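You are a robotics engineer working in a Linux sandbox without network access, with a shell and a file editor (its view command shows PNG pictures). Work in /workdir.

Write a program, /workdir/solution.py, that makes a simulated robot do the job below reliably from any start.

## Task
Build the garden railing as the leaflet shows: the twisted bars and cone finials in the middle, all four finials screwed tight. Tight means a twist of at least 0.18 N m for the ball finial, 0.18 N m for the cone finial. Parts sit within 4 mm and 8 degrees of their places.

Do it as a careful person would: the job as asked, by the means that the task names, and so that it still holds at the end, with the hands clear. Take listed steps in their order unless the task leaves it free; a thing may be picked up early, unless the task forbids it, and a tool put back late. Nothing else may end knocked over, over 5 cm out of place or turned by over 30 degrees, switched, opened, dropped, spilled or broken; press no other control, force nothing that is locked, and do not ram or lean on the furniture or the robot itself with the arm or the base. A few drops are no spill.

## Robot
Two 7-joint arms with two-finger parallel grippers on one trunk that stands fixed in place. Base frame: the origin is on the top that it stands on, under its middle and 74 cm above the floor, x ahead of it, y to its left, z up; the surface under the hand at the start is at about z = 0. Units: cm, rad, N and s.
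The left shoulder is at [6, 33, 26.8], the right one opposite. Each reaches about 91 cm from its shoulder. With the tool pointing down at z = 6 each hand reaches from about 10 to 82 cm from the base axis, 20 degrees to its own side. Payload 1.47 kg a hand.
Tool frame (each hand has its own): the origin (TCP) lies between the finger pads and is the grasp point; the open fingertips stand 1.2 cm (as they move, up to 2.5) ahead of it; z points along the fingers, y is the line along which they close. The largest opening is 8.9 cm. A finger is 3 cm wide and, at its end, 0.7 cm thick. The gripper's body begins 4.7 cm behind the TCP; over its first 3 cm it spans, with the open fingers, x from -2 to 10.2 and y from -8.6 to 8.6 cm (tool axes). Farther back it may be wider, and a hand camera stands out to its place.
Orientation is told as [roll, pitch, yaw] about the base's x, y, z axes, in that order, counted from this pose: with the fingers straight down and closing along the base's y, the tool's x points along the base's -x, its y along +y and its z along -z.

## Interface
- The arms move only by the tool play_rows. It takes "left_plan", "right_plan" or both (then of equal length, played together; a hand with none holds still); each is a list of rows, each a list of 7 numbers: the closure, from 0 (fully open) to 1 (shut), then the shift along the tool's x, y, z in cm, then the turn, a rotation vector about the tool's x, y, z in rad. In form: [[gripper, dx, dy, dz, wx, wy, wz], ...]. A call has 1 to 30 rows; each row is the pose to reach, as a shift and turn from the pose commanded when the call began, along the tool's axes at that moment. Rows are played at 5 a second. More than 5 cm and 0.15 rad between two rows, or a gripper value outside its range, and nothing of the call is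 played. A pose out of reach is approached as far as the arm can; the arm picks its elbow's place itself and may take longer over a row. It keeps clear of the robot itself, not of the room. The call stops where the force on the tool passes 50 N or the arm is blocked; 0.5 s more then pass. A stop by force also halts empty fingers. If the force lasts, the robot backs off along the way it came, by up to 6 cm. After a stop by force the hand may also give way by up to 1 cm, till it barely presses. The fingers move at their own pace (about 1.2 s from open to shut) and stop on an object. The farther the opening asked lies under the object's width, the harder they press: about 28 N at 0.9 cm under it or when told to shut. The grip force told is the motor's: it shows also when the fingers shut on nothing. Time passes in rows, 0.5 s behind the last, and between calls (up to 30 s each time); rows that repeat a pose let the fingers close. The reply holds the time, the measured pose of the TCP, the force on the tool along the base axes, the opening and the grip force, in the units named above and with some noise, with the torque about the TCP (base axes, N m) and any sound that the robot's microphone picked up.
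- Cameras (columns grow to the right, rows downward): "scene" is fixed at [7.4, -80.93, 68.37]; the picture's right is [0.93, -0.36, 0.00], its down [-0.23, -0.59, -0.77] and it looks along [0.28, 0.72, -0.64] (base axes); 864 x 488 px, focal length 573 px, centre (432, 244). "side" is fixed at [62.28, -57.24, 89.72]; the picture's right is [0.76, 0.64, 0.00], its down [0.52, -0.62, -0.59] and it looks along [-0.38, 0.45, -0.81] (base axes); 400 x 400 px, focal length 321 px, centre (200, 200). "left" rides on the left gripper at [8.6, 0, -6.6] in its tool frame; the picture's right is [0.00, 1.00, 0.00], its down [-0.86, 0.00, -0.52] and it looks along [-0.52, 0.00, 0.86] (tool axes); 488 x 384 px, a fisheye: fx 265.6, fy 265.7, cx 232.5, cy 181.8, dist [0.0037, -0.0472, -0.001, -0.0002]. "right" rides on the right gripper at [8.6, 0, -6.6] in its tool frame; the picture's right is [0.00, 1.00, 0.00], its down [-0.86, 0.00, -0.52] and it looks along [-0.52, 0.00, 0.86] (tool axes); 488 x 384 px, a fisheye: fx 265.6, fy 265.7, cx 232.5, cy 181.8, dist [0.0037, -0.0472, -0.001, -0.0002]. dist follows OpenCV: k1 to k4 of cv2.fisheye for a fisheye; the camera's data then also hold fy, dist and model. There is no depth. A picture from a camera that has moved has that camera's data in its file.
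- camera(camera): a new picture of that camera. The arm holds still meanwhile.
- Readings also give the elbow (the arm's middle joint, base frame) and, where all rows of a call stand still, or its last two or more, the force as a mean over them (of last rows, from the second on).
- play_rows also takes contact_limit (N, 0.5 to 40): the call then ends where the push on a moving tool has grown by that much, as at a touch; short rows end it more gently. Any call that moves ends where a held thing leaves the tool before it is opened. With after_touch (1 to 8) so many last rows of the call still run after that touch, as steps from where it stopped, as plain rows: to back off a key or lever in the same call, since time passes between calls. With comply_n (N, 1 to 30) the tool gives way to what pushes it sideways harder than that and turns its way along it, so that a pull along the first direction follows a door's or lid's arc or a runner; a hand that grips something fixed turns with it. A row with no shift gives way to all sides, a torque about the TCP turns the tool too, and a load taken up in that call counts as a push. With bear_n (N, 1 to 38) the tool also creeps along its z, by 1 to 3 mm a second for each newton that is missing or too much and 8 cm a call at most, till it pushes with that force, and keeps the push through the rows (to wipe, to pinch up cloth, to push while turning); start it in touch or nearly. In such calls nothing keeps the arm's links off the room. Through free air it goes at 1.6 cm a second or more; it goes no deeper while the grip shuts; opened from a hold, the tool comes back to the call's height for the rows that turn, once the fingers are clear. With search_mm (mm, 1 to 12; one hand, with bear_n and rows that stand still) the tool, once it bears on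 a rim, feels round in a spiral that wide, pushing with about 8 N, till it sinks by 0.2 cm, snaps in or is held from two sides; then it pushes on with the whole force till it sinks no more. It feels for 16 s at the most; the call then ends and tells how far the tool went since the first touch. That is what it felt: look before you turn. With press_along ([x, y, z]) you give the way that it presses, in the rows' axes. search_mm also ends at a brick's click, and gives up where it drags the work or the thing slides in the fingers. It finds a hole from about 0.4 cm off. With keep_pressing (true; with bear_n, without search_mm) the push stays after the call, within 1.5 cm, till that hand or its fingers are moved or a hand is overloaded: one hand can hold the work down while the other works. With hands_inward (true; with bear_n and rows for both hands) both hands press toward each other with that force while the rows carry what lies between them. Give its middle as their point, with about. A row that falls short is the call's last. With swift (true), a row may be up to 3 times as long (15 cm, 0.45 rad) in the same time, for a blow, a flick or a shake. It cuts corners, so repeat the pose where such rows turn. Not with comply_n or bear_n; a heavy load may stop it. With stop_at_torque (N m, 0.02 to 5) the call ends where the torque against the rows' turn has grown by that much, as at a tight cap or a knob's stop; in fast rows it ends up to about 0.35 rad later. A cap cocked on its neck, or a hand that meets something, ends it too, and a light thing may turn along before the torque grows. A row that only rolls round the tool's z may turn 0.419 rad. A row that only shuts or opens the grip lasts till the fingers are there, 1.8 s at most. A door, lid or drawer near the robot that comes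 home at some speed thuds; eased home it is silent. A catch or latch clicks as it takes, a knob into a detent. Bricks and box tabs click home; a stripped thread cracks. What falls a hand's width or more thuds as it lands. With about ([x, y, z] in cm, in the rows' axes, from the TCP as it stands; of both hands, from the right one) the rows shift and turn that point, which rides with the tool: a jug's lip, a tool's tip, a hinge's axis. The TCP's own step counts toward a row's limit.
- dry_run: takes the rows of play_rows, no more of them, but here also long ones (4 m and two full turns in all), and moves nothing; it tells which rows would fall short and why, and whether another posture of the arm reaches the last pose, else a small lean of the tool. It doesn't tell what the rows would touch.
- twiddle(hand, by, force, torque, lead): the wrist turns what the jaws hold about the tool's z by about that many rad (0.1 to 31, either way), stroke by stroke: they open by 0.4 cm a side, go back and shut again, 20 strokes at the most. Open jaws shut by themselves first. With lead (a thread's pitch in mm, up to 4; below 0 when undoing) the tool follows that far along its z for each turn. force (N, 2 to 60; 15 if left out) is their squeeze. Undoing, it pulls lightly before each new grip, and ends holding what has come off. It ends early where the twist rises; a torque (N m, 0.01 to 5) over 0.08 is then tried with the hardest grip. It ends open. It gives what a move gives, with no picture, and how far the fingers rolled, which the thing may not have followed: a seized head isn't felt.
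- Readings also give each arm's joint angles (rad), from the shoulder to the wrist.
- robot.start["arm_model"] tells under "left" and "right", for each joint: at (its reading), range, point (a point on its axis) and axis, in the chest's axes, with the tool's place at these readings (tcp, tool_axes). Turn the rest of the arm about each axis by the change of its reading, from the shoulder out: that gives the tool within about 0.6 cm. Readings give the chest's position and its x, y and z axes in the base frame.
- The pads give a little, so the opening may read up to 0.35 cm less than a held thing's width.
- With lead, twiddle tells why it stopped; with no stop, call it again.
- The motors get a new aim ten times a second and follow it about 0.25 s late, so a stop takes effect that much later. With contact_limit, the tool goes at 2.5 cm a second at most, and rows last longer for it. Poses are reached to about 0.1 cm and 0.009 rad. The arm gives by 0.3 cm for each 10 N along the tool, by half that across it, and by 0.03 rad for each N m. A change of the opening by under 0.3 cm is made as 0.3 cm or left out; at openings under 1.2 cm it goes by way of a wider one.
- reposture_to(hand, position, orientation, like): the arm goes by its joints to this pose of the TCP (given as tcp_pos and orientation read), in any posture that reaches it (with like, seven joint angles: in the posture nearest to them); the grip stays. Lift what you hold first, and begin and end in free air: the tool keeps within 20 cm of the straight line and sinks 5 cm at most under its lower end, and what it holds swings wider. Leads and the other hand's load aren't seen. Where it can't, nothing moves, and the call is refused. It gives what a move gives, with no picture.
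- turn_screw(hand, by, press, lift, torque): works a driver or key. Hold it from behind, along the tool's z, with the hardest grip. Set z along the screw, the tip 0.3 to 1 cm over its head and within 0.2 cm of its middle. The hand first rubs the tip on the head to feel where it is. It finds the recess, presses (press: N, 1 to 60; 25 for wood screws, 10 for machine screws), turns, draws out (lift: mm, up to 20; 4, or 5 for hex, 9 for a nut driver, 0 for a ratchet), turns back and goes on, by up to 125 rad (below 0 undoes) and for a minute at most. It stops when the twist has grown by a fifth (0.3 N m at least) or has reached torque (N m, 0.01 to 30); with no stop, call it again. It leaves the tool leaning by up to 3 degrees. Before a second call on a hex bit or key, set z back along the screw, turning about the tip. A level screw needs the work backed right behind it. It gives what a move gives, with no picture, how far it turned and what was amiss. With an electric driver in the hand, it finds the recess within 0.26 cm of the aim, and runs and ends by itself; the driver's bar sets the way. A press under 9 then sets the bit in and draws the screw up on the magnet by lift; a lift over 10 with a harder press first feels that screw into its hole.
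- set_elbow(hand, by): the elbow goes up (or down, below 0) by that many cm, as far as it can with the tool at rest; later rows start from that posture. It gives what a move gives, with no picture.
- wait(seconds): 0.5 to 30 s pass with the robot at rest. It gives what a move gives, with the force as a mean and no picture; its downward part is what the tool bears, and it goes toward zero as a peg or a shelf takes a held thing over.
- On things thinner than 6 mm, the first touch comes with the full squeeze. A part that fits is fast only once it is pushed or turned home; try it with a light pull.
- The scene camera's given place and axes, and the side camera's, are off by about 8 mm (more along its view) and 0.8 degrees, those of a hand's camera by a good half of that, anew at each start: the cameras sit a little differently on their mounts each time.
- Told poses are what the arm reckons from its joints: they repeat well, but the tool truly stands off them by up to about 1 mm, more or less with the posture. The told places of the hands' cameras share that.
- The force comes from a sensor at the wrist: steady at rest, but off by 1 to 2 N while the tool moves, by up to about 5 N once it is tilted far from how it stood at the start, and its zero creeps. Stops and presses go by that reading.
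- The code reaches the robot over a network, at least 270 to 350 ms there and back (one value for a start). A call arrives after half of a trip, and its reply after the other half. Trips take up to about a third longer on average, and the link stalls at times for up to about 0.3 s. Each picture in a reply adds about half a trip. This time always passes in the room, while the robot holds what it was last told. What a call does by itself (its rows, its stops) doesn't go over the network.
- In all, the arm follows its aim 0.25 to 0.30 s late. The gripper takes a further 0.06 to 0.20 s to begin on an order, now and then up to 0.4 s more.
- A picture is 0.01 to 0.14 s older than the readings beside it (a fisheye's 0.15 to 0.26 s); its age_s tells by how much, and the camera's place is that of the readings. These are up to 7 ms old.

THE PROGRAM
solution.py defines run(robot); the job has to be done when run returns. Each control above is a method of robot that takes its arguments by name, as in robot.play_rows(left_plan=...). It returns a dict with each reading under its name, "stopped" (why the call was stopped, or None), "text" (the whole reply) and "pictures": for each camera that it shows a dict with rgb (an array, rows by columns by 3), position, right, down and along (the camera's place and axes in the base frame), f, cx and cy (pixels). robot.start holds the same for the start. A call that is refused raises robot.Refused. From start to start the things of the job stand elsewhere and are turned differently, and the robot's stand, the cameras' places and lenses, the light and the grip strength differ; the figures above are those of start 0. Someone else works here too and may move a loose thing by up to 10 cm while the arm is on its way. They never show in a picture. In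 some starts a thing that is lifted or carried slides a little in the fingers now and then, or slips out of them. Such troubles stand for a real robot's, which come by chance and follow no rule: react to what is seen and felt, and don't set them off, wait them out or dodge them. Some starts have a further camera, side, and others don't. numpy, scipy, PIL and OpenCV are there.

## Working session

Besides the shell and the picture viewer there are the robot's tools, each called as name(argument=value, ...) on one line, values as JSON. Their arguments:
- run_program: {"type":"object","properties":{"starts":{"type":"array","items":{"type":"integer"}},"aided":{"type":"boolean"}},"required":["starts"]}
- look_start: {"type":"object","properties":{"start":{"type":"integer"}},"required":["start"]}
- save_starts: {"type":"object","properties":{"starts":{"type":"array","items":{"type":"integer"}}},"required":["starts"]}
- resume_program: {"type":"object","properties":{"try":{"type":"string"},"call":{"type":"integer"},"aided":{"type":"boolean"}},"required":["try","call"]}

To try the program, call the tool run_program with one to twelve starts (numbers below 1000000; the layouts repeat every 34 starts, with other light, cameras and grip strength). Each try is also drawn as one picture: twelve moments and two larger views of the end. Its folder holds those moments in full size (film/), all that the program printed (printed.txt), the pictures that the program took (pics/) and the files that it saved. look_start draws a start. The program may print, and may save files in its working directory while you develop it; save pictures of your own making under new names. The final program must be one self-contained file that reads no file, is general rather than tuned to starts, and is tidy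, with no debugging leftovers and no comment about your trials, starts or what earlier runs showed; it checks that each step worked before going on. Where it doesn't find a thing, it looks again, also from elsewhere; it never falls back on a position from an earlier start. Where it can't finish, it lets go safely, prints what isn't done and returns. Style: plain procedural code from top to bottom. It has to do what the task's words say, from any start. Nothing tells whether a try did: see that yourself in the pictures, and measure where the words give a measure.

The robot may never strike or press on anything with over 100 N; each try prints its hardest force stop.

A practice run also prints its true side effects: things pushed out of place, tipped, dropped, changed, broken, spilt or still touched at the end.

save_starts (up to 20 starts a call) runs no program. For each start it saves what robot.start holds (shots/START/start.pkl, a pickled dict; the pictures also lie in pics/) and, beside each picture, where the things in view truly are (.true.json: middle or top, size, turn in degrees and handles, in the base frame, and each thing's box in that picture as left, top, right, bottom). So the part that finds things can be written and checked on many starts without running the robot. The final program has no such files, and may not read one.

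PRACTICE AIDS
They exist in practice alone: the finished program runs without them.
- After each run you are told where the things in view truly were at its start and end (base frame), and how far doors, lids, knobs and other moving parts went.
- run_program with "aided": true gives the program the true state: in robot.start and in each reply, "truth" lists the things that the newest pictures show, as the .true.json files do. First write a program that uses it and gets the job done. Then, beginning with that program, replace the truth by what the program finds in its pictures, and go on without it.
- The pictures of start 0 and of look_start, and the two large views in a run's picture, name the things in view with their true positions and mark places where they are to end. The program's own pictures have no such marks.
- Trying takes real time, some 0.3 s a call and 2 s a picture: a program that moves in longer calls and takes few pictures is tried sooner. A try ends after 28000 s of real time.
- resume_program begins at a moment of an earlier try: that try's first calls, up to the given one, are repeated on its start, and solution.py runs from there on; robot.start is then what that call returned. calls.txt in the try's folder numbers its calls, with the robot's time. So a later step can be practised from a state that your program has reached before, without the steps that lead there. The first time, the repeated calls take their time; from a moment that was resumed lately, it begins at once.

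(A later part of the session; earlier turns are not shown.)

```bash
cd /workdir; sed -n 1,330p dev/p4_find.py
```

```text
# ---------------------------------------------------------------- the things on the table

def foot():
    return S["foot"]["pose"]


def of_kind(*kinds):
    return [thing for thing in S["things"] if thing["kind"] in kinds]


def built():
    return [thing for thing in S["things"] if "seat" in thing]


def loose(*kinds):
    return [thing for thing in of_kind(*kinds) if "seat" not in thing]


def besides(*things):
    """All things that have a place, but for these."""
    return [thing for thing in S["things"] if thing["pose"] is not None and not any(thing is left_out for left_out in things)]


def forget(*things):
    S["things"] = besides(*things)


def missing(kind):
    return COUNTS[kind] - len(of_kind(kind))


def lying(frame):
    return lean(frame) > 0.9


def middle_of(kind, frame):
    return apply(frame, (0, 0, MIDDLES[kind]))


def drawn(things):
    return [(SHAPES[thing["kind"]], thing["pose"]) for thing in things if thing["kind"] not in ("block", "rest")]


def railing_shape():
    return joined([(SHAPES["foot"], np.eye(4))] + [(SHAPES[thing["kind"]], thing["seat"]) for thing in built()])


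def move_foot(frame):
    S["foot"]["pose"] = frame
    for thing in built():
        thing["pose"] = frame @ thing["seat"]


# ---------------------------------------------------------------- finding things in the pictures

CELL, CORNER = 0.5, np.array([-15.0, -90.0])
CELLS = CORNER + CELL * np.stack(np.indices((230, 330)), -1)
TINTS = ("iron", "copper", "brass", "wood", "paper", "light")
TINT_OF = {"knuckle": "copper", **dict.fromkeys(FINIALS, "brass"), **dict.fromkeys(BARS + RAILS, "iron")}
LEVELS = np.arange(0.6, 16)  # heights at which long parts are looked for
REST_TOP = 1.2
PERCHES = (2.3, 3.9, 5.5, 17.0, 20.8)  # heights of a round part that rests on another thing
TEMPLATES = {  # (tint, height, patch, weight) in the thing's own frame
    "foot": [("iron", 2.6, rectangle(15.5, 1.2), 0.5),
             *[("iron", 1.3, rectangle(1.1, 1.4, x, y), 0.125) for x in (-14, 14) for y in (-3.9, 3.9)],
             *[("iron", 1.3, rectangle(10.5, 0.7, 0, y), -0.4) for y in (-4, 4)],
             *[("iron", 1.3, rectangle(0.6, 4, x), -0.1) for x in (-17.8, 17.8)]],
    "block": [*[("light", 4, rectangle(10, 0.7, 0, y), 0.7) for y in (-2.7, 2.7)],
              *[("light", 4, rectangle(0.5, 3.2, x), 0.3) for x in (-9.6, 9.6)],
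              *[("light", 4, rectangle(10, 0.5, 0, y), -0.7) for y in (-4.7, 4.7)],
              *[("light", 4, rectangle(0.5, 3.2, x), -0.3) for x in (-11.5, 11.5)],
              ("wood", 4, rectangle(12, 5), 0.5), *[("iron", 9, rectangle(0.5, 0.5, x), 0.15) for x in BLOCK_X]],
    "leaflet": [("paper", 1.3, rectangle(20, 0.4, 0, -8.1), 0.4), ("wood", 0, rectangle(20, 0.6, 0, -10.9), 0.3),
                *[("paper", z, rectangle(0.5, 1.2, x, 0.7 * z - 9.5), 0.1) for z in (4, 9, 20) for x in (-20.2, 20.2)],
                *[("paper", z, rectangle(0.5, 1.2, x, 0.7 * z - 9.5), -0.1) for z in (4, 9, 20) for x in (-22.2, 22.2)]],
}
POSTURES = {"knuckle": (0, 1.22, 1.57), "ball": (0, 1.52), "cone": (0, 1.5, 1.76)}  # how far a round part leans at rest


def tints(view):
    """How much (0 to 255) each pixel looks like each material, judged against the wood of the table."""
    if "tints" not in view:
        logs = np.log(view["image"] + 6)
        tone = np.stack([logs[..., 1], logs[..., 0] - logs[..., 1], logs[..., 1] - logs[..., 2]], -1)
        seen = tone[::4, ::4][view["free"][::4, ::4] > 0]
        warmth = seen[:, 1] / 2 + seen[:, 2]
        wood = np.percentile(warmth, 80)
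        for _ in range(3):
            near = abs(warmth - wood) < 0.12
            wood = np.median(warmth[near])
        light, red, yellow = np.moveaxis(tone - np.median(seen[near], 0), -1, 0)
        grey, dark = np.clip(-(red / 2 + yellow + 0.08) / 0.17, 0, 1), np.clip(-(light + 0.45) / 0.4, 0, 1)
        copper, brass = np.clip((red - yellow / 4 - 0.07) / 0.12, 0, 1), np.clip((yellow - 1.3 * red - 0.12) / 0.15, 0, 1)
        paper, coloured = grey * np.clip((light + 0.15) / 0.3, 0, 1), np.maximum(copper, brass)
        iron = np.maximum(grey * np.clip((0.35 - light) / 0.3, 0, 1), dark) * (1 - coloured)
        shares = (iron, copper, brass, (1 - grey) * (1 - coloured), paper, np.clip(light / 1.2 + 0.5, 0, 1))
        view["tints"] = {tint: np.uint8(255 * share) for tint, share in zip(TINTS, shares)}
    return view["tints"]


def unblocked(view):
    """The view without the robot's own body and, once it is known, the leaflet."""
    balls = [(0, 0, 4, 5), (-3, 0, 10, 6), *[(-6, 0, z, 5) for z in range(16, 70, 7)]]
    for hand in HANDS:
        points, axes, tools = chain(hand, view["joints"][hand][None])
        centres, radii = link_spheres(points, axes)
        balls += [(*shoulder(hand)[:2], z, 5.8) for z in range(3, 34, 4)] + list(np.column_stack([centres[0], radii]))
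        if hand != view["hand"]:
            balls += [(*apply(tools[0], (2, 0, z)), 8.5) for z in (-2, -10, -20)]
    balls = np.array(balls)
    out = balls[:, :3] - view["eye"][:3, 3]
    limits = np.sqrt(np.maximum((out ** 2).sum(1) - balls[:, 3] ** 2, 0))
    sight = rays(view, np.stack(np.indices(view["free"].shape)[::-1], -1)[2::4, 2::4])
    hidden = cv2.resize(np.uint8((sight @ out.T > limits).any(-1)), view["free"].shape[::-1], interpolation=cv2.INTER_NEAREST)
    tints(view)
    return without(dict(view, free=view["free"] & (1 - hidden)), drawn(of_kind("leaflet")))


def over_table(view):
    """The view without what lies beyond the table's edges."""
    sight = rays(view, np.stack(np.indices(view["free"].shape)[::-1], -1)[2::4, 2::4])
    spots = view["eye"][:3, 3] + sight * view["eye"][2, 3] / np.maximum(-sight[..., 2:], 0.01)
    inside = cv2.resize(np.uint8(on_table(spots, 1)), view["free"].shape[::-1], interpolation=cv2.INTER_NEAREST)
    return dict(view, free=view["free"] & inside)


def charter(views):
    """Returns chart(tint, height): the tint on a level plane, as the mean of the views, in cells."""
    charts = {}

    def chart(tint, height):
        if (tint, height) not in charts:
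            points = np.float32(np.dstack([CELLS, np.full(CELLS.shape[:2], height)]))
            shown = "wood" if tint == "seen" else tint
            seen = total = 0
            for view in views:
                eye = np.float32(view["eye"])
                pixels, out = project(dict(view, eye=eye), points), points - eye[:3, 3]
                weight = sample(view["free"], pixels) * (1600 / np.einsum("...k,...k", out, out))
                seen, total = seen + weight, total + weight * sample(view["tints"][shown], pixels)
            total = 1.2 * (total / 255 - seen / 2) if tint == "light" else total / 255
            charts["seen", height], charts[shown, height] = seen, total / (seen + 0.1)
        return charts[tint, height]

    return chart


def patch_mask(polygon, frame, size, corner):
    corners = (apply(frame, level(polygon, 0))[:, 1::-1] - corner[::-1]) / CELL
    fine = cv2.fillPoly(np.zeros(np.array(size) * 3, np.float32), [np.int32(np.round((corners * 3 + 1) * 16))], 1, cv2.LINE_8, 4)
    return cv2.resize(fine, size[::-1], interpolation=cv2.INTER_AREA)


def match(chart, template, turns=np.pi, count=60):
    """The level pose on the table at which a template fits the charts best, and its score."""
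    reach = int(max(np.hypot(*np.array(patch).T).max() for _, _, patch, _ in template) / CELL) + 2
    best = (None, -np.inf)
    for yaw in np.arange(count) * turns / count:
        kernels = {}
        for tint, height, patch, weight in template:
            mask = patch_mask(patch, flat_pose(0, 0, 0, yaw), (2 * reach + 1,) * 2, np.full(2, -reach * CELL))
            kernels[tint, height] = kernels.get((tint, height), 0) + mask * weight / mask.sum()
        score = sum(cv2.filter2D(chart(*key), -1, kernel, borderType=cv2.BORDER_CONSTANT) for key, kernel in kernels.items())
        cell = np.unravel_index(np.argmax(np.where(on_table(CELLS), score, -9)), score.shape)
        if score[cell] > best[1]:
            best = (flat_pose(*CELLS[cell], 0, yaw), float(score[cell]))
    return best


def on_table(points, margin=0):
    far, right, left = S["edges"]
    return (points[..., 0] > -10) & (points[..., 0] < far - margin) & (points[..., 1] > right + margin) & (points[..., 1] < left - margin)


def table_edges(chart):
    """Where the table ends ahead of the robot, to its right and to its left."""
    seen = np.minimum(chart("seen", 0), 0.3)
    wood, edges = chart("wood", 0) * seen, []
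    for axis, band, start, step in ((0, slice(90, 270), 120, 1), (1, slice(40, 160), 110, -1), (1, slice(40, 160), 250, 1)):
        share = np.moveaxis(wood, axis, 0)[:, band].sum(1) / (np.moveaxis(seen, axis, 0)[:, band].sum(1) + 1e-6)
        bare = np.flatnonzero(share[start::step] < 0.4)
        edges.append(CORNER[axis] + CELL * (start + step * (bare[0] if len(bare) else len(share[start::step]))))
    return edges


def nearest_views(views, point, count):
    """The views that show the point best."""
    def badness(view):
        around = point + np.array([(0, 0, 0), (2, 0, 0), (-2, 0, 0), (0, 2, 0), (0, -2, 0)])
        hidden = 1 - sample(view["free"], project(view, around)[None]).mean()
        return norm(view["eye"][:3, 3] - point) * (1 + 4 * hidden)
    return sorted(views, key=badness)[:count]


def views_for(kind, point, views, known):
    """The views that show a part at the point best, without the known things that may hide it or be taken for it."""
    clear = []
    for view in nearest_views(views, point, 6):
        sight = np.linspace(point, view["eye"][:3, 3], 50)[3:]
        masked = [thing for thing in known if kind not in PROFILES or TINT_OF.get(thing["kind"]) == TINT_OF[kind]
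                  or box_distance(boxes_of(thing), sight).min() < 1.2]
        clear.append(without(view, drawn(masked)))
    return nearest_views(clear, point, 4)


def overlap(views, kind, frame):
    """How well a part's silhouettes agree with the pixels of its colour there (intersection over union)."""
    both = either = 1e-6
    for view in views:
        mask = silhouette(view, apply(frame, SHAPES[kind]["points"]), SHAPES[kind])
        x, y, width, height = cv2.boundingRect(mask)
        rim = int(0.8 * view["f"] / norm(view["eye"][:3, 3] - middle_of(kind, frame))) + 1
        window = np.s_[max(y - rim, 0):y + height + rim, max(x - rim, 0):x + width + rim]
        mask, tint = mask[window], tints(view)[TINT_OF[kind]][window] / 255
        free = view["free"][window] * cv2.dilate(mask, np.ones((2 * rim + 1,) * 2, np.uint8))
        both, either = both + (np.minimum(mask, tint) * free).sum(), either + (np.maximum(mask, tint) * free).sum()
    return both / either


def lowest(kind, frame):
    return apply(frame, SHAPES[kind]["points"])[:, 2].min()


def grounded(kind, frame):
    return raised(frame, -lowest(kind, frame))


def refit(kind, frame, views, reaches=(8, 5, 3, 2, 2), anyhow=False):
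    """Fits a resting thing anew, as it rests or else anyhow. Returns its pose and the quality."""
    model, about = SHAPES[kind], flat_pose(*middle_of(kind, frame), heading(frame[:3, 0]))
    if kind in RAILS:
        spread = (0.7, 0.7, 0.7, 0.3, 0.05, 0.1) if anyhow else (0.7, 0.7, 0.2, 0.1, 0.02, 0.1)
    elif kind in BARS and lean(frame) < 0.3:
        spread = (0.7, 0.7, 0.7 * anyhow, 0.03, 0.03, 0.3 if anyhow else 0.01)
        about = pose(apply(frame, (0, 0, 2)))
        model = dict(model, points=np.maximum(model["points"], (-1, -1, BLOCK_TOP - BLOCK_FLOOR)))
    else:
        about = flat_pose(*middle_of(kind, frame), heading(frame[:3, 2]))
        spread = (0.7, 0.7, 0.5 * anyhow, 0, 0.15 * anyhow, 0.2 * (kind not in PROFILES or lean(frame) > 0.1))
    return fit_pose(views, model, frame, spread, reaches, about)


def bore_shown(views, frame):
    """How clearly the views show a knuckle's dark bore where it should be."""
    clarity = 0.0
    for view, (height, side) in product(views, ((KNUCKLE_HIGH, 1), (0, -1))):
        points = apply(frame, level([(0, 0), *circle(0.68, 8)], height))
        sight = view["eye"][:3, 3] - points[0]
        if side * frame[:3, 2] @ sight > 0.3 * norm(sight):
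            red = sample(view["image"], project(view, points)[None])[0, :, 0] + 5
            clarity += np.clip(1 - red[0] / np.median(red[1:]), -0.2, 0.5) / len(views)
    return clarity


def likeness(views, kind, frame):
    return overlap(views, kind, frame) + (0.4 * bore_shown(views, frame) if kind == "knuckle" else 0)


def judged(kind, frame, views, reaches=(5, 3, 2, 2), anyhow=False):
    """Fits a part anew. Returns (score, kind, pose); a part that does not rest flat on the table scores a little less."""
    frame, quality = refit(kind, frame, views, reaches, anyhow)
    share, sunk = 0.7 if kind in PROFILES else 0.4, max(-lowest(kind, frame), 0)
    score = share * likeness(views, kind, frame) + (1 - share) * quality - 0.03 * anyhow - 0.15 * max(sunk - 0.15, 0)
    return score, kind, raised(frame, sunk)


def best_of(entries, kind=None):
    return max((entry for entry in entries if kind in (None, entry[1])), key=lambda entry: entry[0])


def perched(points):
    """Whether a round part with its middle at these points could rest on or against another thing."""
    return box_distance(fixtures(loose(*PROFILES)), points) < 1.9


def identify_round(kinds, spot, views):
    """How each of the round parts might lie or stand at the spot. Returns (score, kind, pose) entries."""
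    found, anyhow = [], bool(perched(spot[None])[0])
    for kind in kinds:
        for tilt in POSTURES[kind] + (0.6, 2.3)[:anyhow * (1 + (kind in FINIALS))]:
            frames = [flat_pose(*spot, yaw) @ pose(axes=turn((0, tilt, 0))) @ pose((0, 0, -MIDDLES[kind]))
                      for yaw in spins(16 if tilt else 1)]
            frames = [raised(grounded(kind, frame), max(spot[2] - 1.45, 0)) for frame in frames]
            frames.sort(key=lambda frame: -likeness(views, kind, frame))
            for frame in frames[:1] + [frame for frame in frames if frame[:2, 2] @ frames[0][:2, 2] < -0.15][:1]:
                if spot[2] < 2 and tilt in POSTURES[kind]:
                    found.append(judged(kind, frame, views))
                if anyhow:
                    found.append(judged(kind, frame, views, anyhow=True))
    debug("identify", spot, [(kind[0] + str(round(lean(frame), 1)), round(float(score), 2)) for score, kind, frame in sorted(found, key=lambda e: -e[0])[:4]])
    return found


def long_fits(kinds, middle, along, views):
    """Fits of the bars or rails in all ways in which they might lie or stand along a line."""
    along = along * np.copysign(1, along[2])
    flat, reaches = flat_pose(*middle, heading(along)), (6, 4, 3, 2)
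    sloped = flat @ pose(axes=turn((0, -np.arcsin(along[2]), 0)))
    if kinds[0] in RAILS:
        poses = [(kind, pose(axes=turn((roll, 0, 0))) @ pose((0, 0, -0.4)), abs(roll) != 0.7)
                 for kind in kinds for roll in (0, 0.7, -0.7, 1.57, -1.57, 3.14)[:4 if kind == "straight" else 6]]
    else:
        poses = [(kinds[-1], pose(axes=turn((0, end * np.pi / 2, 0))) @ flat_pose(0, 0, -reach, spin), True)
                 for end in (1, -1)[:1 + (along[2] < 0.8)] for reach in (6, 8) for spin in (0, 0.8)[:1 + (along[2] > 0.8)]]
    found = [judged(kind, sloped @ own, views, reaches, True) for kind, own, _ in poses]
    if along[2] < 0.15 and middle[2] < 3.5:
        found += [judged(kind, raised(grounded(kind, flat @ own), height), views, reaches)
                  for kind, own, stable in poses if stable for height in (0, REST_TOP)[:1 + (own[2, 2] > 0.9)]]
    return found


def identify_long(kinds, line, views):
    """How each of the bars or rails might lie or stand near the line (middle, direction). Returns entries as above."""
    found, (middle, along), rails = [], line, kinds[0] in RAILS
    own_axis, own_middle = ((1, 0, 0), (0, 0, 0.4)) if rails else (UP, UP * BAR_BODY / 2)
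    for _ in range(2):
        found += long_fits(kinds, middle, along, views)
        for kind in kinds:
            frame = best_of(found, kind if rails else None)[2]
            along = frame[:3, :3] @ own_axis
            settled = abs(along[2]) < 0.02 and (not rails or abs(np.sin(2 * lean(frame))) < 0.2)
            shift = max(np.arange(-5, 5.1, 0.5), key=lambda shift: overlap(views, kind, shifted(frame, along * shift)))
            found += [judged(kind, shifted(frame, along * by), views, anyhow=not settled) for by in {0, shift}]
        frame = best_of(found)[2]
        middle, along = apply(frame, own_middle), frame[:3, :3] @ own_axis
    debug("identify", middle, along, [(kind[:2] + str(round(lean(frame), 1)), round(float(score), 2)) for score, kind, frame in sorted(found, key=lambda e: -e[0])[:6]])
    return found
```

```bash
cd /workdir; sed -n 331,660p dev/p4_find.py
```

```text
def blobs(chart, tint):
    """Places in space where the charts show a round part of this tint, the clearest first."""
    found = []
    for height in (1.3, *PERCHES):
        allowed = on_table(CELLS, 1) & (height < 2 or perched(np.dstack([CELLS, np.full(CELLS.shape[:2], height)])))
        values = cv2.GaussianBlur(chart(tint, height) * np.minimum(chart("seen", height) + 0.3, 1), (0, 0), 1.2) * allowed
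        while values.max() > 0.2 and len(found) < 60:
            spot, strength = CELLS[np.unravel_index(values.argmax(), values.shape)], values.max()
            for _ in range(3):
                weight = np.maximum(values - 0.4 * strength, 0) * (np.linalg.norm(CELLS - spot, axis=2) < 2.6)
                spot = (CELLS * weight[..., None]).sum((0, 1)) / weight.sum()
            found.append((strength - 0.04 * (height > 2), np.r_[spot, height]))
            values[np.linalg.norm(CELLS - spot, axis=2) < 3.0] = 0
    return [spot for _, spot in sorted(found, key=lambda entry: -entry[0])]


def clearest_line(chart, length, flank):
    """The (middle, direction) of the line in space that shows iron best, with none beside it; None if there is none."""
    seen = np.stack([chart("seen", height) for height in LEVELS], -1)
    volume = (np.stack([chart("iron", height) for height in LEVELS], -1) * seen + 0.2) / (seen + 0.7)
    corner, cell = np.r_[CORNER, LEVELS[0]], np.array([CELL, CELL, 1])
    seeds = corner + cell * np.argwhere((volume > 0.5) & (volume - cv2.blur(volume, (11, 11)) > 0.2))
    if len(seeds) < 5:
        return None
    ends = seeds[S["dice"].integers(len(seeds), size=(200000, 2))]
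    ends = ends[abs(np.linalg.norm(ends[:, 0] - ends[:, 1], axis=1) - 0.6 * length) < 0.4 * length][:4000]
    best = None
    for blur in (2, 2, 1, 1, 0.5, 0.5, 0.3, 0.2) if len(ends) else ():
        middles, ways = ends.mean(1), ends[:, 1] - ends[:, 0]
        ways /= np.linalg.norm(ways, axis=1)[:, None]
        points = middles[:, None] + ways[:, None] * np.linspace(-length / 2, length / 2, 16)[:, None]
        across = np.cross(ways, (0.01, 0, 1))
        across *= flank / np.linalg.norm(across, axis=1)[:, None]
        on, *beside = [map_coordinates(volume, ((points + side * across[:, None] - corner) / cell).T, order=1, mode="nearest").mean(0)
                       for side in (0, 1, -1)]
        scores = on - np.maximum(*beside) - np.maximum(0.4 - points[..., 2].min(1), 0)
        order = np.argsort(-scores)[:40]
        best = (middles[order[0]], ways[order[0]]) if scores[order[0]] > 0.25 else None
        ends = np.repeat(points[order][:, [0, -1]], 50, 0)
        ends[1:] += S["dice"].normal(size=ends[1:].shape) * blur * S["dice"].random((len(ends) - 1, 1, 1))
    return best


def find_parts(kinds, views):
    """Adds what the views show of the missing parts of these like kinds, as fresh finds."""
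    slots = [kind for kind in kinds for _ in range(missing(kind))]
    short, tint, finds = [kind for kind in kinds if missing(kind)], TINT_OF[kinds[0]], []
    views_left = [without(view, drawn(thing for thing in besides() if TINT_OF.get(thing["kind"], "iron") == tint))
                  for view in views if slots]
    spots = blobs(charter(views_left), tint) if slots and tint != "iron" else []
    while sum(find["score"] > 0.7 for find in finds) < len(slots) and len(finds) < len(slots) + 2:
        known = besides() + [find for find in finds if find["score"] > 0.5]
        if tint == "iron":
            views_left = [without(view, drawn(finds[-1:])) for view in views_left]
            line = clearest_line(charter(views_left), *((26, 2.8) if short[0] in RAILS else (13, 2)))
            fits = line and identify_long(short, line, views_for(short[0], line[0], views, known))
        else:
            spots = [spot for spot in spots if all(norm(spot - middle_of(find["kind"], find["pose"])) > 2.5 for find in finds)]
            fits = spots and identify_round(short, spots[0], views_for(short[0], spots.pop(0), views, known))
        if not fits:
            break
        finds.append(dict(zip(("score", "kind", "pose"), best_of(fits)), fits=fits))
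    finds = [find for find in sorted(finds, key=lambda find: -find["score"])[:len(slots)] if find["score"] > 0.5]
    allotments = [[best_of(find["fits"], kind) for find, kind in zip(finds, order)] for order in permutations(slots, len(finds))]
    for score, kind, frame in max(allotments, key=lambda entries: sum(entry[0] for entry in entries)):
        debug("found", kind, round(score, 2), middle_of(kind, frame), round(lean(frame), 2))
        if kind in ("knuckle", "straight") and frame[2, 2] < 0:
            frame = frame @ pose((0, 0, 2 * MIDDLES[kind]), DOWNWARD)
        S["things"].append({"kind": kind, "pose": frame, "fresh": True})


def find_block(views):
    """Finds the block where it was, or else anywhere."""
    block = S["block"]
    views = [without(view, drawn([S["foot"], *built()])) for view in views]
    frame, quality = refit("block", block["pose"], nearest_views(views, block["pose"][:3, 3], 5))
    if quality < 0.55 or not of_kind("block"):
        frame, score = match(charter(views), TEMPLATES["block"])
        frame, quality = refit("block", facing_as(frame, block["pose"]), nearest_views(views, frame[:3, 3], 5))
        quality *= score > 0.6
    debug("block", round(quality, 2))
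    if quality > 0.35:
        block["pose"] = frame
        S["things"] = [*besides(block), block]


def facing_as(frame, before):
    """The pose of a long thing whose ends are alike, with its x pointing the way it did before."""
    return frame @ flat_pose(0, 0, 0, np.pi * (frame[:3, 0] @ before[:3, 0] < 0))


def fit_in_block(kind, x, views):
    near = nearest_views(views, S["block"]["pose"][:3, 3], 4)
    return refit(kind, S["block"]["pose"] @ pose((x, 0, BLOCK_FLOOR)), near, (8, 6, 4, 3, 2, 2))


def find_standing_bars(views):
    for x, kind in zip(BLOCK_X, S["block"]["bars"]):
        frame, quality = fit_in_block(kind, x, views)
        debug("bar", kind, x, round(quality, 2))
        if quality > 0.45 and missing(kind) and all(apart(frame, bar["pose"])[0] > 2 for bar in loose(*BARS)):
            S["things"].append({"kind": kind, "pose": frame, "stowed": True})


def calibrate(views):
    """Fits the foot, how differently the two arms reckon its place, and the mounts of both hand cameras to the views."""
    clear, start = [without(view, drawn(besides(S["foot"]))) for view in views], foot()

    def arrange(x):
        changes = dict(zip(HANDS, x[6:].reshape(2, 6)))
        frames = {hand: shifted(nudged(start, (x[0], x[1], 0, 0, 0, x[2])), side * x[3:6]) for hand, side in zip(HANDS, (1, -1))}
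        return [(dict(view, eye=nudged(view["told"], S["mount"][view["hand"]] + changes[view["hand"]])), frames[view["hand"]])
                for view in clear]

    x, quality = fit(arrange, SHAPES["foot"], [1, 1, 0.1] + [0.02] * 3 + ([0.4] * 3 + [0.01] * 3) * 2, (10, 7, 5, 3, 2, 2))
    debug("calibrate", len(views), x, round(quality, 2))
    if quality < 0.6:
        raise Astray("the foot rail is not in the same place in all pictures")
    move_foot(nudged(start, (x[0], x[1], 0, 0, 0, x[2])))
    for hand, change in zip(HANDS, x[6:].reshape(2, 6)):
        S["mount"][hand] = S["mount"][hand] + change
    for view in views:
        remount(view)


def fit_railing(views, start, reaches=(8, 5, 3, 2, 2)):
    """Fits the foot with all that is built on it, and keeps the result if it is good. Returns whether it is."""
    views = [without(view, drawn(besides(S["foot"], *built()))) for view in views]
    frame, quality = fit_pose(views, railing_shape(), start, (0.5, 0.5, 0, 0, 0, 0.03), reaches)
    debug("railing", (inverse(foot()) @ frame)[:2, 3], round(quality, 2))
    if quality > 0.4:
        move_foot(frame)
    return quality > 0.4


def find_railing(views):
    """Finds the railing near its last place, or else anywhere in the views. Returns whether it is found."""
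    if not fit_railing(views, foot()):
        frame, _ = match(charter([unblocked(view) for view in views]), TEMPLATES["foot"])
        return fit_railing(views, facing_as(frame, foot()))
    return True


# ---------------------------------------------------------------- looking round

OVERVIEW = [(26, 6, 0.0), (50, 18, 0.6), (34, 22, 1.57), (46, 10, 3.14)]  # x, y and yaw of the left hand
UNSEEN = (pose((70, 0, 0)), (49, 200, 27), 0)  # where things may stand as long as none is known


def fence(far, right, left):
    """Walls ahead of the robot and at its sides."""
    return [(pose((far + 50, 0, 50)), (50, 300, 100), 0), (pose((0, max(left, 47) + 50, 50)), (300, 50, 100), 0),
            (pose((0, min(right, -47) - 50, 50)), (300, 50, 100), 0)]


def view_from(hand, tools):
    """A list with the picture from the best of these (tool pose, cost) pairs, or an empty one."""
    employ(hand)
    ranked = choose(hand, [{"path": [tool], "cost": cost} for tool, cost in tools], gap_now(hand), stances=STANCES[:3])
    return [look(hand)] if go(ranked, least=0.8, tries=4) else []


def view_at(point, distances, yaws, pitches):
    """A list with one picture of the point, by either hand; earlier distances, yaws and pitches are preferred."""
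    tools = [(facing(point, distance, yaw, pitch), 0.5 * (a + c) + 0.25 * b)
             for a, distance in enumerate(distances) for b, yaw in enumerate(yaws) for c, pitch in enumerate(pitches)]
    for hand in (S["busy"], other(S["busy"])):
        ranked = choose(hand, [{"path": [tool], "cost": cost} for tool, cost in tools], OPEN, alone=True, stances=STANCES[:1])
        views = any(option["room"] > 1 for option in ranked) and view_from(hand, tools)
        if views:
            return views
    return []


def overview():
    """Pictures of the whole table, taken from above all that may stand on it."""
    views, room = [], S["room"]
    S["room"] = [UNSEEN, *room]
    label("over")
    for hand in (S["busy"], other(S["busy"])):
        side = 1 if hand == "left" else -1
        for x, y, yaw in OVERVIEW:
            views += view_from(hand, [(tool_pose((x, side * y, 42), side * (yaw + more), 0.1), abs(more)) for more in (0, 0.3, -0.3)])
    S["room"] = room
    if len(views) < 3:
        raise Stuck("the hands cannot get to where the table is seen")
    return views


def foot_views():
    """Close pictures of the foot from many sides, by both hands."""
    views, middle = [], foot()[:3, 3] + 2 * UP
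    label("cal")
    for hand in (S["busy"], other(S["busy"])):
        side, bearing = (1 if hand == "left" else -1), heading(middle - shoulder(hand))
        for yaw, pitch, roll, right in ((0.9, 0.5, 0, 0.35), (0.9, -0.1, 0, -0.3), (2.3, 0.3, 0.35, 0), (3.7, 0.55, 0, -0.3),
                                        (3.7, 0, 0, 0.3), (5.2, 0.3, -0.35, 0)):
            views += view_from(hand, [(facing(middle, distance, bearing + side * (yaw + more), pitch, roll, right), abs(more) + distance / 10)
                                      for more in (0, 0.3, -0.3) for distance in (26, 30, 35, 41)])
    return views


def find_missing(views):
    views = [unblocked(view) for view in views]
    find_block(views)
    if of_kind("block"):
        find_standing_bars([without(view, drawn(built())) for view in views])
    views = [over_table(view) for view in views]
    for kinds in (RAILS, BARS, ("knuckle",), FINIALS):
        find_parts(kinds, views)


def study(thing, views):
    """Close pictures of a thing from two opposite sides, as far as the views do not hold them."""
    kind, middle, more = thing["kind"], middle_of(thing["kind"], thing["pose"]), []
    across = heading(thing["pose"][:3, 0 if kind in RAILS else 2] + 0.01 * (middle - shoulder(S["busy"]))) + np.pi / 2
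    boxes = fixtures([thing])

    def open_to(eye):
        return box_distance(boxes, np.linspace(middle, eye, 40)[4:]).min() > 0.6

    eyes = [view["eye"][:3, 3] for view in views if norm(view["eye"][:3, 3] - middle) < 36
            and sample(view["free"], project(view, middle[None, None]))]
    label("study " + kind)
    for side in (across, across + np.pi):
        if not any(open_to(eye) and (middle - eye)[:2] @ (np.cos(side), np.sin(side)) > 5 for eye in eyes):
            yaws = sorted(side + np.array([0, 0.5, -0.5, 1, -1]), key=lambda yaw: not open_to((facing(middle, 24, yaw) @ LENS)[:3, 3]))
            more += view_at(middle, (23, 28, 34), yaws, (0, 0.3))
    return more


def take_stock(views):
    """Finds the missing things, and makes sure of them from close by. Returns the views, with the new ones."""
    for _ in range(3):
        if not any(thing.get("fresh") for thing in S["things"]):
            find_missing(views)
        fresh, count = [thing for thing in S["things"] if thing.pop("fresh", False)], len(views)
        for thing in fresh:
            views = views + study(thing, views)
        if len(views) == count:
            break
        forget(*fresh)
        find_missing(views)
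    return views


def tell_bars_apart(views):
    """Looks at the block from both sides to learn which two of its holes hold the twisted bars."""
    label("block")
    frame = S["block"]["pose"]
    for side in (1, -1):
        yaws = heading(side * frame[:3, 1]) + np.array([0, 0.4, -0.4, 0.8, -0.8])
        views = views + view_at(frame[:3, 3] + 9 * UP, (27, 32, 38), yaws, (-0.2, 0.1))
    twist = [fit_in_block("twisted", x, views)[1] - fit_in_block("plain", x, views)[1] for x in BLOCK_X]
    debug("twist", np.array(twist))
    S["block"]["bars"] = ["twisted" if amount >= sorted(twist)[2] else "plain" for amount in twist]
    return views


def complete_stock(views, needed):
    """Takes stock; as long as a needed kind is short, looks more closely at one part of the table after another."""
    views = take_stock(views)
    far, right, left = S["edges"]
    spots = [np.array([x, y, 0]) for x in np.arange(6, far, 22) for y in np.linspace(right + 10, left - 10, 5)]
    while spots and any(map(missing, needed)):
        seen = charter([unblocked(view) for view in views])("seen", 1.3)
        spots.sort(key=lambda spot: np.median(seen[np.linalg.norm(CELLS - spot[:2], axis=2) < 12]))
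        label("more")
        debug("short of", [kind for kind in COUNTS if missing(kind)])
        for spot in spots[:5]:
            views = views + view_at(spot, (38, 46, 54), spins(8), (0.3, -0.1))
        del spots[:5]
        views = take_stock(views)
    debug("stock", " ".join(f"{thing['kind'][:3]}{thing['pose'][:3, 3].round(1)}{'L' * lying(thing['pose'])}" for thing in besides(*built())))


def first_survey():
    """Finds the room, the foot and the loose things, and how the hand cameras sit on their mounts."""
    links = np.vstack([link_spheres(*chain(hand, joints_now(hand)[None])[:2])[0][0] for hand in HANDS])
    S.update(things=[], edges=(100, -90, 75), block={"kind": "block", "pose": np.eye(4), "bars": BARS * 2})
    S["room"] = [UNSEEN, *fence(max(68, links[:, 0].max() + 16), links[:, 1].min() - 14, links[:, 1].max() + 14)]
    for hand in ("right", "left", "right"):
        park(hand)
    S["room"] = fence(68, 0, 0)
    views = overview()
    frame, score = match(charter([unblocked(view) for view in views]), TEMPLATES["leaflet"], 2 * np.pi, 120)
    if score > 0.6:
        S["things"].append({"kind": "leaflet", "pose": frame})
    chart = charter([unblocked(view) for view in views])
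    S["edges"] = table_edges(chart)
    S["foot"] = {"kind": "foot", "pose": match(chart, TEMPLATES["foot"])[0]}
    S["things"].append(S["foot"])
    calibrate(views)
    for leaflet in of_kind("leaflet"):
        leaflet["pose"] = refit("leaflet", leaflet["pose"], views)[0]
    find_missing(views)
    if not of_kind("block"):
        raise Astray("the bars are not found")
    S["room"] = fence(*S["edges"])
    views += foot_views()
    calibrate(views)
    find_block(views)
    views = tell_bars_apart(views)
    forget(*loose(*BARS))
    find_standing_bars(views)
    complete_stock(views, COUNTS)
    S["things"] += [{"kind": "rest", "pose": flat_pose(*rail["pose"][:2, 3], 0, heading(rail["pose"][:3, 0]))}
                    for rail in of_kind("straight") if rail["pose"][2, 3] > REST_TOP / 2]


def in_place(thing, views):
    """Whether the views leave no doubt that a part is where it was."""
    kind, frame = thing["kind"], thing["pose"]
    share = overlap(views_for(kind, middle_of(kind, frame), [unblocked(view) for view in views], besides(thing)), kind, frame)
    debug("in place", kind, round(share, 2))
    return share > 0.35


def survey(kind):
    """Looks the table over again after something has moved."""
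    views = overview()
    if not find_railing(views):
        raise Astray("the railing is not found")
    forget(*[thing for thing in loose(*COUNTS) if not in_place(thing, views)])
    complete_stock(views, [kind])
```

```bash
cd /workdir; sed -n 1,370p dev/p5_steps.py
```

```text
# ---------------------------------------------------------------- planning a carry

STEPS = [("twisted", -4.0), ("twisted", 4.0), ("plain", -12.0), ("plain", 12.0), ("straight", 0.0),
         *[("knuckle", x) for x in SOCKET_X], ("scrolled", 0.0),
         ("cone", -4.0), ("cone", 4.0), ("ball", -12.0), ("ball", 12.0)]
NAMES = {"twisted": "twisted bar", "plain": "plain bar", "straight": "straight rail", "scrolled": "scrolled rail",
         "knuckle": "knuckle", "cone": "cone finial", "ball": "ball finial"}
PIN_TOP, THREAD_START = SOCKET_FLOOR + BAR_LENGTH, 20.0
SEAT_Z = {"twisted": 1.2, "plain": 1.2, "straight": 14.7, "knuckle": 15.5, "scrolled": 18.5, "cone": 19.3, "ball": 19.3}
GRIPS = {  # height of the gripped point on the upright part, its width there, and how far the fingertips go past it
    "twisted": (12.85, 1.2, 0.63), "plain": (12.85, 1.2, 0.63), "straight": (0.4, 2.4, 1.0), "scrolled": (0.4, 2.4, 1.0),
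    "knuckle": (1.5, 2.7, 1.2), "ball": (2.55, 2.7, 0.65), "cone": (2.2, 2.58, 1.2)}
SYMMETRY = {"twisted": 4, "plain": 4, "straight": 2, "scrolled": 2, "knuckle": 12, "ball": 12, "cone": 12}
TWIST = 0.26  # N m to which the finials are screwed
TURNING_TIPS = {"cone": 21.0, "ball": 21.9}  # height of the fingertips while they screw; at a ball they pass over the scroll
SLANTS = [  # grips on a lying round part: (tilt along it, side of the camera, roll round it, cost)
    *[(tilt, side, 0, 0) for tilt, side in ((0.4, -1), (0.56, -1), (0.5, 1), (0.95, 1), (1.05, 1), (1.15, 1))],
    *[(0.55, side, roll, 1 + 4 * abs(roll)) for side in (1, -1) for roll in (0.35, -0.35, 0.55, -0.55)]]


def entry_z(kind):
    return SOCKET_TOP if kind in BARS else PIN_TOP


def hover_z(kind):
    return entry_z(kind) + 1.3 + SLIP * (kind in BARS) + 1.5 * (kind in RAILS)


def grip_on(point, axes, width, bite):
    """The tool pose that has the point between the pads, with the fingertips clear of the table."""
    tool = pose(point, axes) @ pose((0.6 * axes[2, 0], 0, bite - tip_ahead(width)))
    tips = apply(tool, level(rectangle(1.5, width / 2 + 0.7), tip_ahead(width)))
    return raised(tool, max(0.13 - tips[:, 2].min(), 0))


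def holds(kind, frame):
    """Ways to hold a part so that it can be seated or stood up: tool poses, and for each the part's pose in the tool frame."""
    height, width, bite = GRIPS[kind]
    ways = []
    if kind in RAILS and lean(frame) > 0.2:
        return []
    if not lying(frame):
        for tilt in (0, 0.2, -0.2) if kind in RAILS else (0, 0.3, -0.3, 0.6, -0.6):
            turned = [frame @ flat_pose(0, 0, 0, spin) for spin in spins(SYMMETRY[kind])]
            tools = [grip_on(apply(own, (0, 0, height)), own[:3, :3] @ turn((0, tilt, 0)) @ DOWNWARD, width, bite) for own in turned]
            ways.append({"helds": [inverse(tool) @ own for tool, own in zip(tools, turned)], "tools": tools, "cost": 4 * abs(tilt)})
    else:
        slants = SLANTS
        if kind in BARS:
            height, slants = 13.1 if kind == "twisted" else 10, [(tilt, 1, 0, 0) for tilt in (0.55, 0.8, 1.0)]
        for tilt, side, roll, cost in slants:
            for end in [frame, frame @ pose((0, 0, KNUCKLE_HIGH), DOWNWARD)][:1 + (kind == "knuckle")]:
                level_axes = tool_pose((0, 0, 0), heading(end[:3, 2]), tilt)[:3, :3] * (side, side, 1)
                tool = grip_on(apply(end, (0, 0, height)), turn(roll * end[:3, 2]) @ level_axes, width, 1.1)
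                own = inverse(tool) @ end
                ways.append({"helds": [own @ flat_pose(0, 0, 0, heading(own[1, :2]) - np.pi / 2)], "tools": [tool], "cost": cost})
    return [dict(way, kind=kind, height=height, width=width, open=width + play_room, cost=way["cost"] + extra)
            for play_room, extra in ((2.6, 0), (1.3, 3)) for way in ways]


def rough_holds(thing):
    """Ways to hold a part anyhow, only to bring it to a better place; the easiest that have room round the gripper."""
    kind, frame = thing["kind"], thing["pose"]
    axis, ways, boxes = frame[:3, 0 if kind in RAILS else 2], [], fixtures([thing, *of_kind("rest")])
    if kind in PROFILES:
        piece = apply(frame, SHAPES[kind]["points"]) - middle_of(kind, frame)
        starts = [(0, aside, yaw, 0, lying(frame) * (abs(np.sin(yaw)) + 2 * abs(np.sin(2 * yaw))) + abs(aside))
                  for yaw in spins(12) for aside in (0, 0.8, -0.8)]
    else:
        piece = (level(rectangle(1.2, 0.4), 0)[:, [2, 0, 1]] if kind in RAILS else level(rectangle(0.65, 0.65), 0)) @ frame[:3, :3].T
        starts = [(offset, 0, yaw, -np.arcsin(axis[2]) * np.cos(yaw), abs(offset) / 2)
                  for yaw in spins(2) for offset in (0, 2, -2, 4.5, -4.5, 7, -7)[:5 if kind in BARS else 7]]
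    leans = [(0, 0), (0.5, 0), (-0.5, 0), (0, 0.3), (0, -0.3), (0, 0.6), (0, -0.6)]
    for (offset, aside, yaw, slope, cost), (pitch, roll), bite, play_room in product(starts, leans, (1.0, 0.5), (2.6, 1.1)):
        axes = tool_pose((0, 0, 0), heading(axis) + yaw, slope + pitch, roll)[:3, :3]
        across = piece @ axes[:, 1]
        point = middle_of(kind, frame) + offset * axis + aside * axes[:, 0] + (across.max() + across.min()) / 2 * axes[:, 1]
        tool, width = grip_on(point, axes, np.ptp(across), bite), np.ptp(across)
        spheres = hand_spheres(width + play_room)
        room = (box_distance(boxes, apply(tool, spheres[:, :3])) - spheres[:, 3]).min()
        cost += 2 * abs(pitch) + 4 * abs(roll) + (bite < 1) + 1.5 * (play_room < 2) - 2 * min(room - 1, 0)
        ways += [{"helds": [inverse(tool) @ frame], "tools": [tool], "cost": cost, "kind": kind, "width": width,
                  "open": width + play_room, "rough": True}] * bool(room > 0)
    return sorted(ways, key=lambda way: way["cost"])[:60]


def approach(tool):
    """Tool poses from which a thing is looked at and then taken."""
    return [raised(tool @ pose((0, 0, -5)), 3), tool @ pose((0, 0, -3)), tool]


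def sightings(tool):
    """Tool poses from which the seat shows on either side of the held part."""
    across = tool[:3, 1]
    back = np.cross(across, UP) * np.sign(np.cross(across, UP) @ (tool[:3, 0] + 0.5 * tool[:3, 2]))
    return [shifted(tool, -2.5 * back + side * 3.0 * across) for side in (1, -1)]


def seatings(kind, held, x):
    """Tool paths that show the seat from both sides, and then bring the held part into it."""
    if kind in FINIALS and held[2, 2] > -0.99:
        return []
    options = []
    for spin in spins(SYMMETRY[kind]):
        seat = foot() @ flat_pose(x, 0, THREAD_START if kind in FINIALS else SEAT_Z[kind], spin)
        seated = seat @ inverse(held)
        above = raised(seated, hover_z(kind) - seat[2, 3])
        strokes = [seated @ flat_pose(0, 0, 0, angle) for angle in (0.9, -0.9) if kind in FINIALS]
        options.append({"path": [*sightings(above), above, *strokes, seated], "spin": spin,
                        "cost": 0.5 * abs(np.cos(spin)) * (kind not in RAILS)})
    return options


def settings(held, places):
    """Tool paths that set a held part down at one of the (pose, cost) places; a steep tool leaves it leaning a little."""
    options = []
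    for frame, cost in places:
        tool = max([frame @ flat_pose(0, 0, 0, spin) @ inverse(held) for spin in spins(1 + lying(frame))], key=lambda tool: -tool[2, 2])
        extra = max(lean(tool @ pose(axes=DOWNWARD)) - (1.12 if tool[2, 0] > 0.3 else 0.56 if tool[2, 0] < -0.3 else 0.8), 0)
        if extra < 0.14:
            hinge = np.cross(tool[:3, 2], -UP)
            tip = pose(frame[:3, 3] + UP * 1.15 * np.sin(extra), turn(hinge / max(norm(hinge), 1e-9) * extra))
            tool = tip @ shifted(tool, -frame[:3, 3])
            options.append({"path": [raised(tool, 4), tool @ pose((0, 0, -4)), tool], "cost": cost + 5 * extra, "frame": frame})
    return options


def plan_carry(thing, places, deliveries, rough=False):
    """Hands and holds with which the thing can be taken at one of the (pose, cost) places, and delivered; best first."""
    plans = []
    by_hold = zip(*[rough_holds(thing) if rough else holds(thing["kind"], frame) for frame, _ in places])
    for same in sorted(by_hold, key=lambda same: same[0]["cost"]):
        hold = same[0]
        if any(plan["sure"] and plan["cost"] < hold["cost"] for plan in plans):
            break
        paths = deliveries(hold["helds"][0])
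        grips = [{"path": approach(tool), "held": held, "cost": cost, "frame": frame}
                 for each, (frame, cost) in zip(same, places) for tool, held in zip(each["tools"], each["helds"])]
        for hand in HANDS if paths else ():
            takes = roomy(choose(hand, grips, hold["open"], skip=[thing, *of_kind("rest")], alone=True))
            gives = takes and roomy(choose(hand, paths, hold["width"] + 1, skip=[thing], alone=True))
            if gives:
                sure = all((rough or best["room"] > 0.55) and not best["flip"] and not failures(hand, best) for best in (takes[0], gives[0]))
                plans.append(dict(hold, hand=hand, takes=takes, sure=sure,
                                  score=takes[0]["score"] + gives[0]["score"] - hold["cost"] - 0.5 * (hand != S["busy"])))
    return sorted(plans, key=lambda plan: -plan["score"])


def roomy(ranked):
    return [option for option in ranked if option["room"] > 0]


def free_places(thing, rest):
    """Places on free parts of the table, with their costs, for the thing resting in this pose."""
    far, right, left = S["edges"]
    spots = np.array([(a, b, 1.5) for a in np.arange(14, min(far, 80) - 8, 4) for b in np.arange(right + 10, left - 9, 4)])
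    room = box_distance(fixtures([thing]) + column("left") + column("right"), spots)
    reach = np.min([abs(np.linalg.norm((spots - shoulder(hand))[:, :2], axis=1) - 40) for hand in HANDS], 0)
    cost = np.linalg.norm(spots - thing["pose"][:3, 3], axis=1) / 25 - np.minimum(room, 12) / 3 + reach / 20
    cost += 100 * ((room < 4.5) | (reach > 19))
    body, places = load_spheres(thing["kind"], rest), []
    while len(places) < 80 and cost.min() < 50:
        k = cost.argmin()
        frames = [flat_pose(*spots[k, :2], 0, spin) for spin in spins(12)]
        places += [(frame @ rest, cost[k]) for frame in frames
                   if (box_distance(fixtures([thing]), apply(frame, body[:, :3])) - body[:, 3]).min() > 2.5]
        cost[np.linalg.norm(spots - spots[k], axis=1) < 9] = 100
    return [(frame, price - places[0][1]) for frame, price in places]


def good_places(thing, rest, deliveries):
    """The free places from which the thing, resting in this pose, is best taken on, and the least score of doing so."""
    places = free_places(thing, rest)
    symmetric = thing["kind"] in PROFILES and not lying(rest)
    plans = plan_carry(thing, [(frame, 0) for frame, _ in places[::12 if symmetric else 1]], deliveries) if places else []
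    least = plans[0]["score"] - 1 if plans else -np.inf
    good = [take["frame"] for plan in plans for take in plan["takes"] if plan["score"] - plan["takes"][0]["score"] + take["score"] > least]
    return [(frame, cost) for frame, cost in places
            if any(apart(frame, each)[0] < 0.1 and (symmetric or apart(frame, each)[1] < 0.1) for each in good)], least


def tipped(kind, angle):
    """The pose of a part on the table with its middle over the origin: a rail rolled, or another part tilted, by the angle."""
    return grounded(kind, pose(axes=turn((angle, 0, 0) if kind in RAILS else (0, angle, 0))) @ pose((0, 0, -MIDDLES[kind])))


def plan_stopover(thing, to_seat, to_beat):
    """Plans that put the thing down where it is taken on better: upright or, if that is awkward, lying."""
    kind, frame = thing["kind"], thing["pose"]
    plans, rest, landing = [], np.eye(4), np.eye(4)
    if kind in PROFILES or kind in BARS and not lying(frame):
        upright, then = good_places(thing, rest, to_seat)
        plans = [dict(plan, places=upright, score=min(plan["score"], then) - 1.5)
                 for plan in plan_carry(thing, [(frame, 0)], lambda held: settings(held, upright))[:1]]
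        if max([to_beat] + [plan["score"] for plan in plans]) > 2:
            return plans
    if kind in RAILS:
        roll = np.arctan2(frame[2, 1], frame[2, 2])
        landing = tipped(kind, np.copysign(max(abs(roll) - 0.75, min(abs(roll), 0.7)), roll))
    elif lying(frame):
        rest, landing = tipped(kind, np.pi / 2), tipped(kind, np.pi / 2 if kind in BARS else lean(frame))
    if kind in PROFILES and lying(frame):
        places, least = good_places(thing, rest, lambda held: settings(held, upright))
        then = min(least, then) - 1.5
    else:
        places, then = good_places(thing, rest, to_seat)
    places = [(place @ inverse(rest) @ landing, cost) for place, cost in places]
    return plans + [dict(plan, places=places, score=min(plan["score"], then) - 1.5)
                    for plan in plan_carry(thing, [(frame, 0)], lambda held: settings(held, places), rough=True)[:1]]


def on_railing(thing):
    """Whether a loose part touches the railing, where it may be in the way."""
    body = load_spheres(thing["kind"], thing["pose"])[3 * (thing["kind"] in BARS):]
    return (box_distance([box for part in (S["foot"], *built()) for box in boxes_of(part)], body[:, :3]) - body[:, 3]).min() < 0.5


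def plan_step(kind, x):
    """Chooses a part and how to carry it: to its seat or else, to be taken better next, to a place on the table."""
    def to_seat(held):
        return seatings(kind, held, x)

    for things in ([thing for thing in loose(kind) if on_railing(thing)], loose(kind)):
        plans = [(thing, plan) for thing in things if kind in BARS or lean(thing["pose"]) < 0.2
                 for plan in plan_carry(thing, [(thing["pose"], 0)], to_seat)[:1]]
        for thing in sorted(things, key=lambda thing: norm(thing["pose"][:3, 3] - apply(foot(), (x, 0, 0)))):
            to_beat = max([plan["score"] for _, plan in plans], default=-np.inf)
            if to_beat < (-np.inf if thing.get("stowed") else 3):
                plans += [(thing, plan) for plan in plan_stopover(thing, to_seat, to_beat)]
        if plans:
            return max(plans, key=lambda pair: pair[1]["score"])
    raise Stuck(f"neither hand can bring a {NAMES[kind]} to its place")


# ---------------------------------------------------------------- taking a part and setting it down

def recognise(thing, view):
    """Fits the thing in a close picture. It has to show as thought, unless it has been found there for the second time."""
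    kind, before = thing["kind"], thing["pose"]
    middle = middle_of(kind, before)
    views = views_for(kind, middle, [view], besides(thing))
    frame, quality = refit(kind, before, views, (10, 6, 4, 3, 2, 2))
    if quality == 0:
        frame, quality = refit(kind, before, [view], (6, 4, 3, 2, 2))
    alike = kind not in PROFILES or overlap(views, kind, frame) > 0.65
    debug("refit", kind, frame[:3, 3] - before[:3, 3], round(lean(frame), 2), round(quality, 2), round(overlap(views, kind, frame), 2), round(bore_shown(views, frame), 2))
    if quality > 0.4 and alike and (kind != "knuckle" or lean(frame) > 0.2 or bore_shown(views, frame) > 0.15):
        thing["pose"] = frame
    elif all(norm(middle - spot) > 0.7 for spot in S["doubts"]):
        S["doubts"].append(middle)
        raise Astray(f"the {NAMES[kind]} is not where it was")


def withdraw(hand, by):
    slide(hand, S["aim"][hand] @ pose((0, 0, -3)), step=1.0)
    slide(hand, raised(S["aim"][hand], by))


def take(thing, plan):
    """Grips the thing and lifts it. Returns the hold, or None if it has to be planned anew."""
    hand, kind = plan["hand"], thing["kind"]
    employ(hand)
    set_gap(hand, plan["open"])
    option = go(plan["takes"])
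    if option is None:
        return None
    label("take " + kind)
    own = inverse(thing["pose"]) @ option["path"][-1]
    for k in range(2):
        if slide(hand, approach(thing["pose"] @ own)[k], contact_limit=8):
            blame(option)
            raise Astray(f"something is in the way to the {NAMES[kind]}")
        if not (k and kind in BARS and not lying(thing["pose"])):
            recognise(thing, look(hand))
    tr(kind, thing["pose"][:3, 3])
    grip = thing["pose"] @ own
    grip = raised(grip, max(0.13 - apply(grip, level(rectangle(1.5, plan["width"] / 2 + 0.7), tip_ahead(plan["width"])))[:, 2].min(), 0))
    blocked = slide(hand, raised(grip, 0.8), step=0.5, contact_limit=5) or slide(hand, grip, step=0.2, contact_limit=4)
    narrowest, widest = (0.4, plan["open"]) if "rough" in plan else (plan["width"] - 0.45, plan["width"] + 0.45)
    if blocked and apart(tool_now(hand), grip)[0] > 0.45 or not narrowest < set_gap(hand, 0) < widest:
        say("bad grip", hand)
        blame(option)
        set_gap(hand, plan["open"])
        withdraw(hand, 3)
        raise Astray(f"the {NAMES[kind]} cannot be gripped as planned")
    say("grip", hand)
    deeper = (tool_now(hand)[2, 3] - (thing["pose"] @ own)[2, 3]) * UP
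    S["hold"] = dict(plan, thing=thing, source=tool_now(hand), held=shifted(option["held"], -grip[:3, :3].T @ deeper))
    way = thing["pose"][:3, 2] if kind in BARS and not lying(thing["pose"]) else UP
    S["hold"]["stood"], thing["pose"] = thing["pose"], None
    S["hold"]["width"] = gap_now(hand) if "rough" in plan else plan["width"]
    slide(hand, shifted(grip, way * (5.5 + SLIP * (kind in BARS))), step=1.0)
    check_hold()
    return S["hold"]


def check_hold():
    if gap_now(S["hold"]["hand"]) < EMPTY:
        raise Astray(f"the {NAMES[S['hold']['kind']]} has left the fingers")


def carry(hold, options):
    """Takes the held part to the first pose of the best option, and returns that."""
    load = load_spheres(hold["kind"], hold["held"])
    option = go(choose(hold["hand"], options, hold["width"] + 1), load)
    if option is None:
        raise Astray(f"there is no way for the {NAMES[hold['kind']]}")
    return option


def release(hold, by=2.6):
    set_gap(hold["hand"], hold["width"] + by)
    S["hold"] = None


def land(hold, tool):
    """Lowers the held part onto the table, where it rests with the tool at about this pose, and lets go."""
    hand, rolled = hold["hand"], abs(tool[2, 1])
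    if not slide(hand, raised(tool, 0.9), step=0.3, contact_limit=4):
        slide(hand, raised(tool, -1.0), step=0.08, contact_limit=2.5)
    say(f"landed {tool_now(hand)[2, 3] - tool[2, 3]:.2f}", hand)
    check_hold()
    if rolled > 0.4:
        slide(hand, raised(S["aim"][hand], 0.4))
    release(hold, 2.6 - 2 * rolled)
    withdraw(hand, 4)


def set_down(hold):
    """Puts the held part on its free place, and looks how it has come to rest if it was only roughly held."""
    label("set " + hold["kind"])
    thing, option = hold["thing"], carry(hold, settings(hold["held"], hold["places"]))
    land(hold, option["path"][-1])
    thing["pose"] = option["frame"]
    if "rough" in hold:
        thing["fresh"] = True
        take_stock([])
        if missing(hold["kind"]):
            raise Astray(f"the {NAMES[hold['kind']]} is not where it was put")


def give_back():
    """Puts what is still in the fingers back where it was taken, or else down where the hand is."""
    hold = S["hold"]
    if hold is None:
        return
    hand = hold["hand"]
    try:
        check_hold()
        carry(hold, [{"path": [raised(hold["source"], 5.5 + SLIP), hold["source"]], "cost": 0}])
        if "stowed" in hold["thing"]:
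            enter(hold, hold["stood"], BLOCK_TOP)
            lower(hold, BLOCK_FLOOR - 0.4, 0.2, 5)
        else:
            land(hold, hold["source"])
    except Astray:
        if gap_now(hand) > EMPTY:
            slide(hand, raised(S["aim"][hand], -held_height(hold)), step=0.3, contact_limit=4)
    if S["hold"]:
        release(hold)
        withdraw(hand, 4)


# ---------------------------------------------------------------- putting a part in its place

def held_pose(hold):
    return tool_now(hold["hand"]) @ hold["held"]
```

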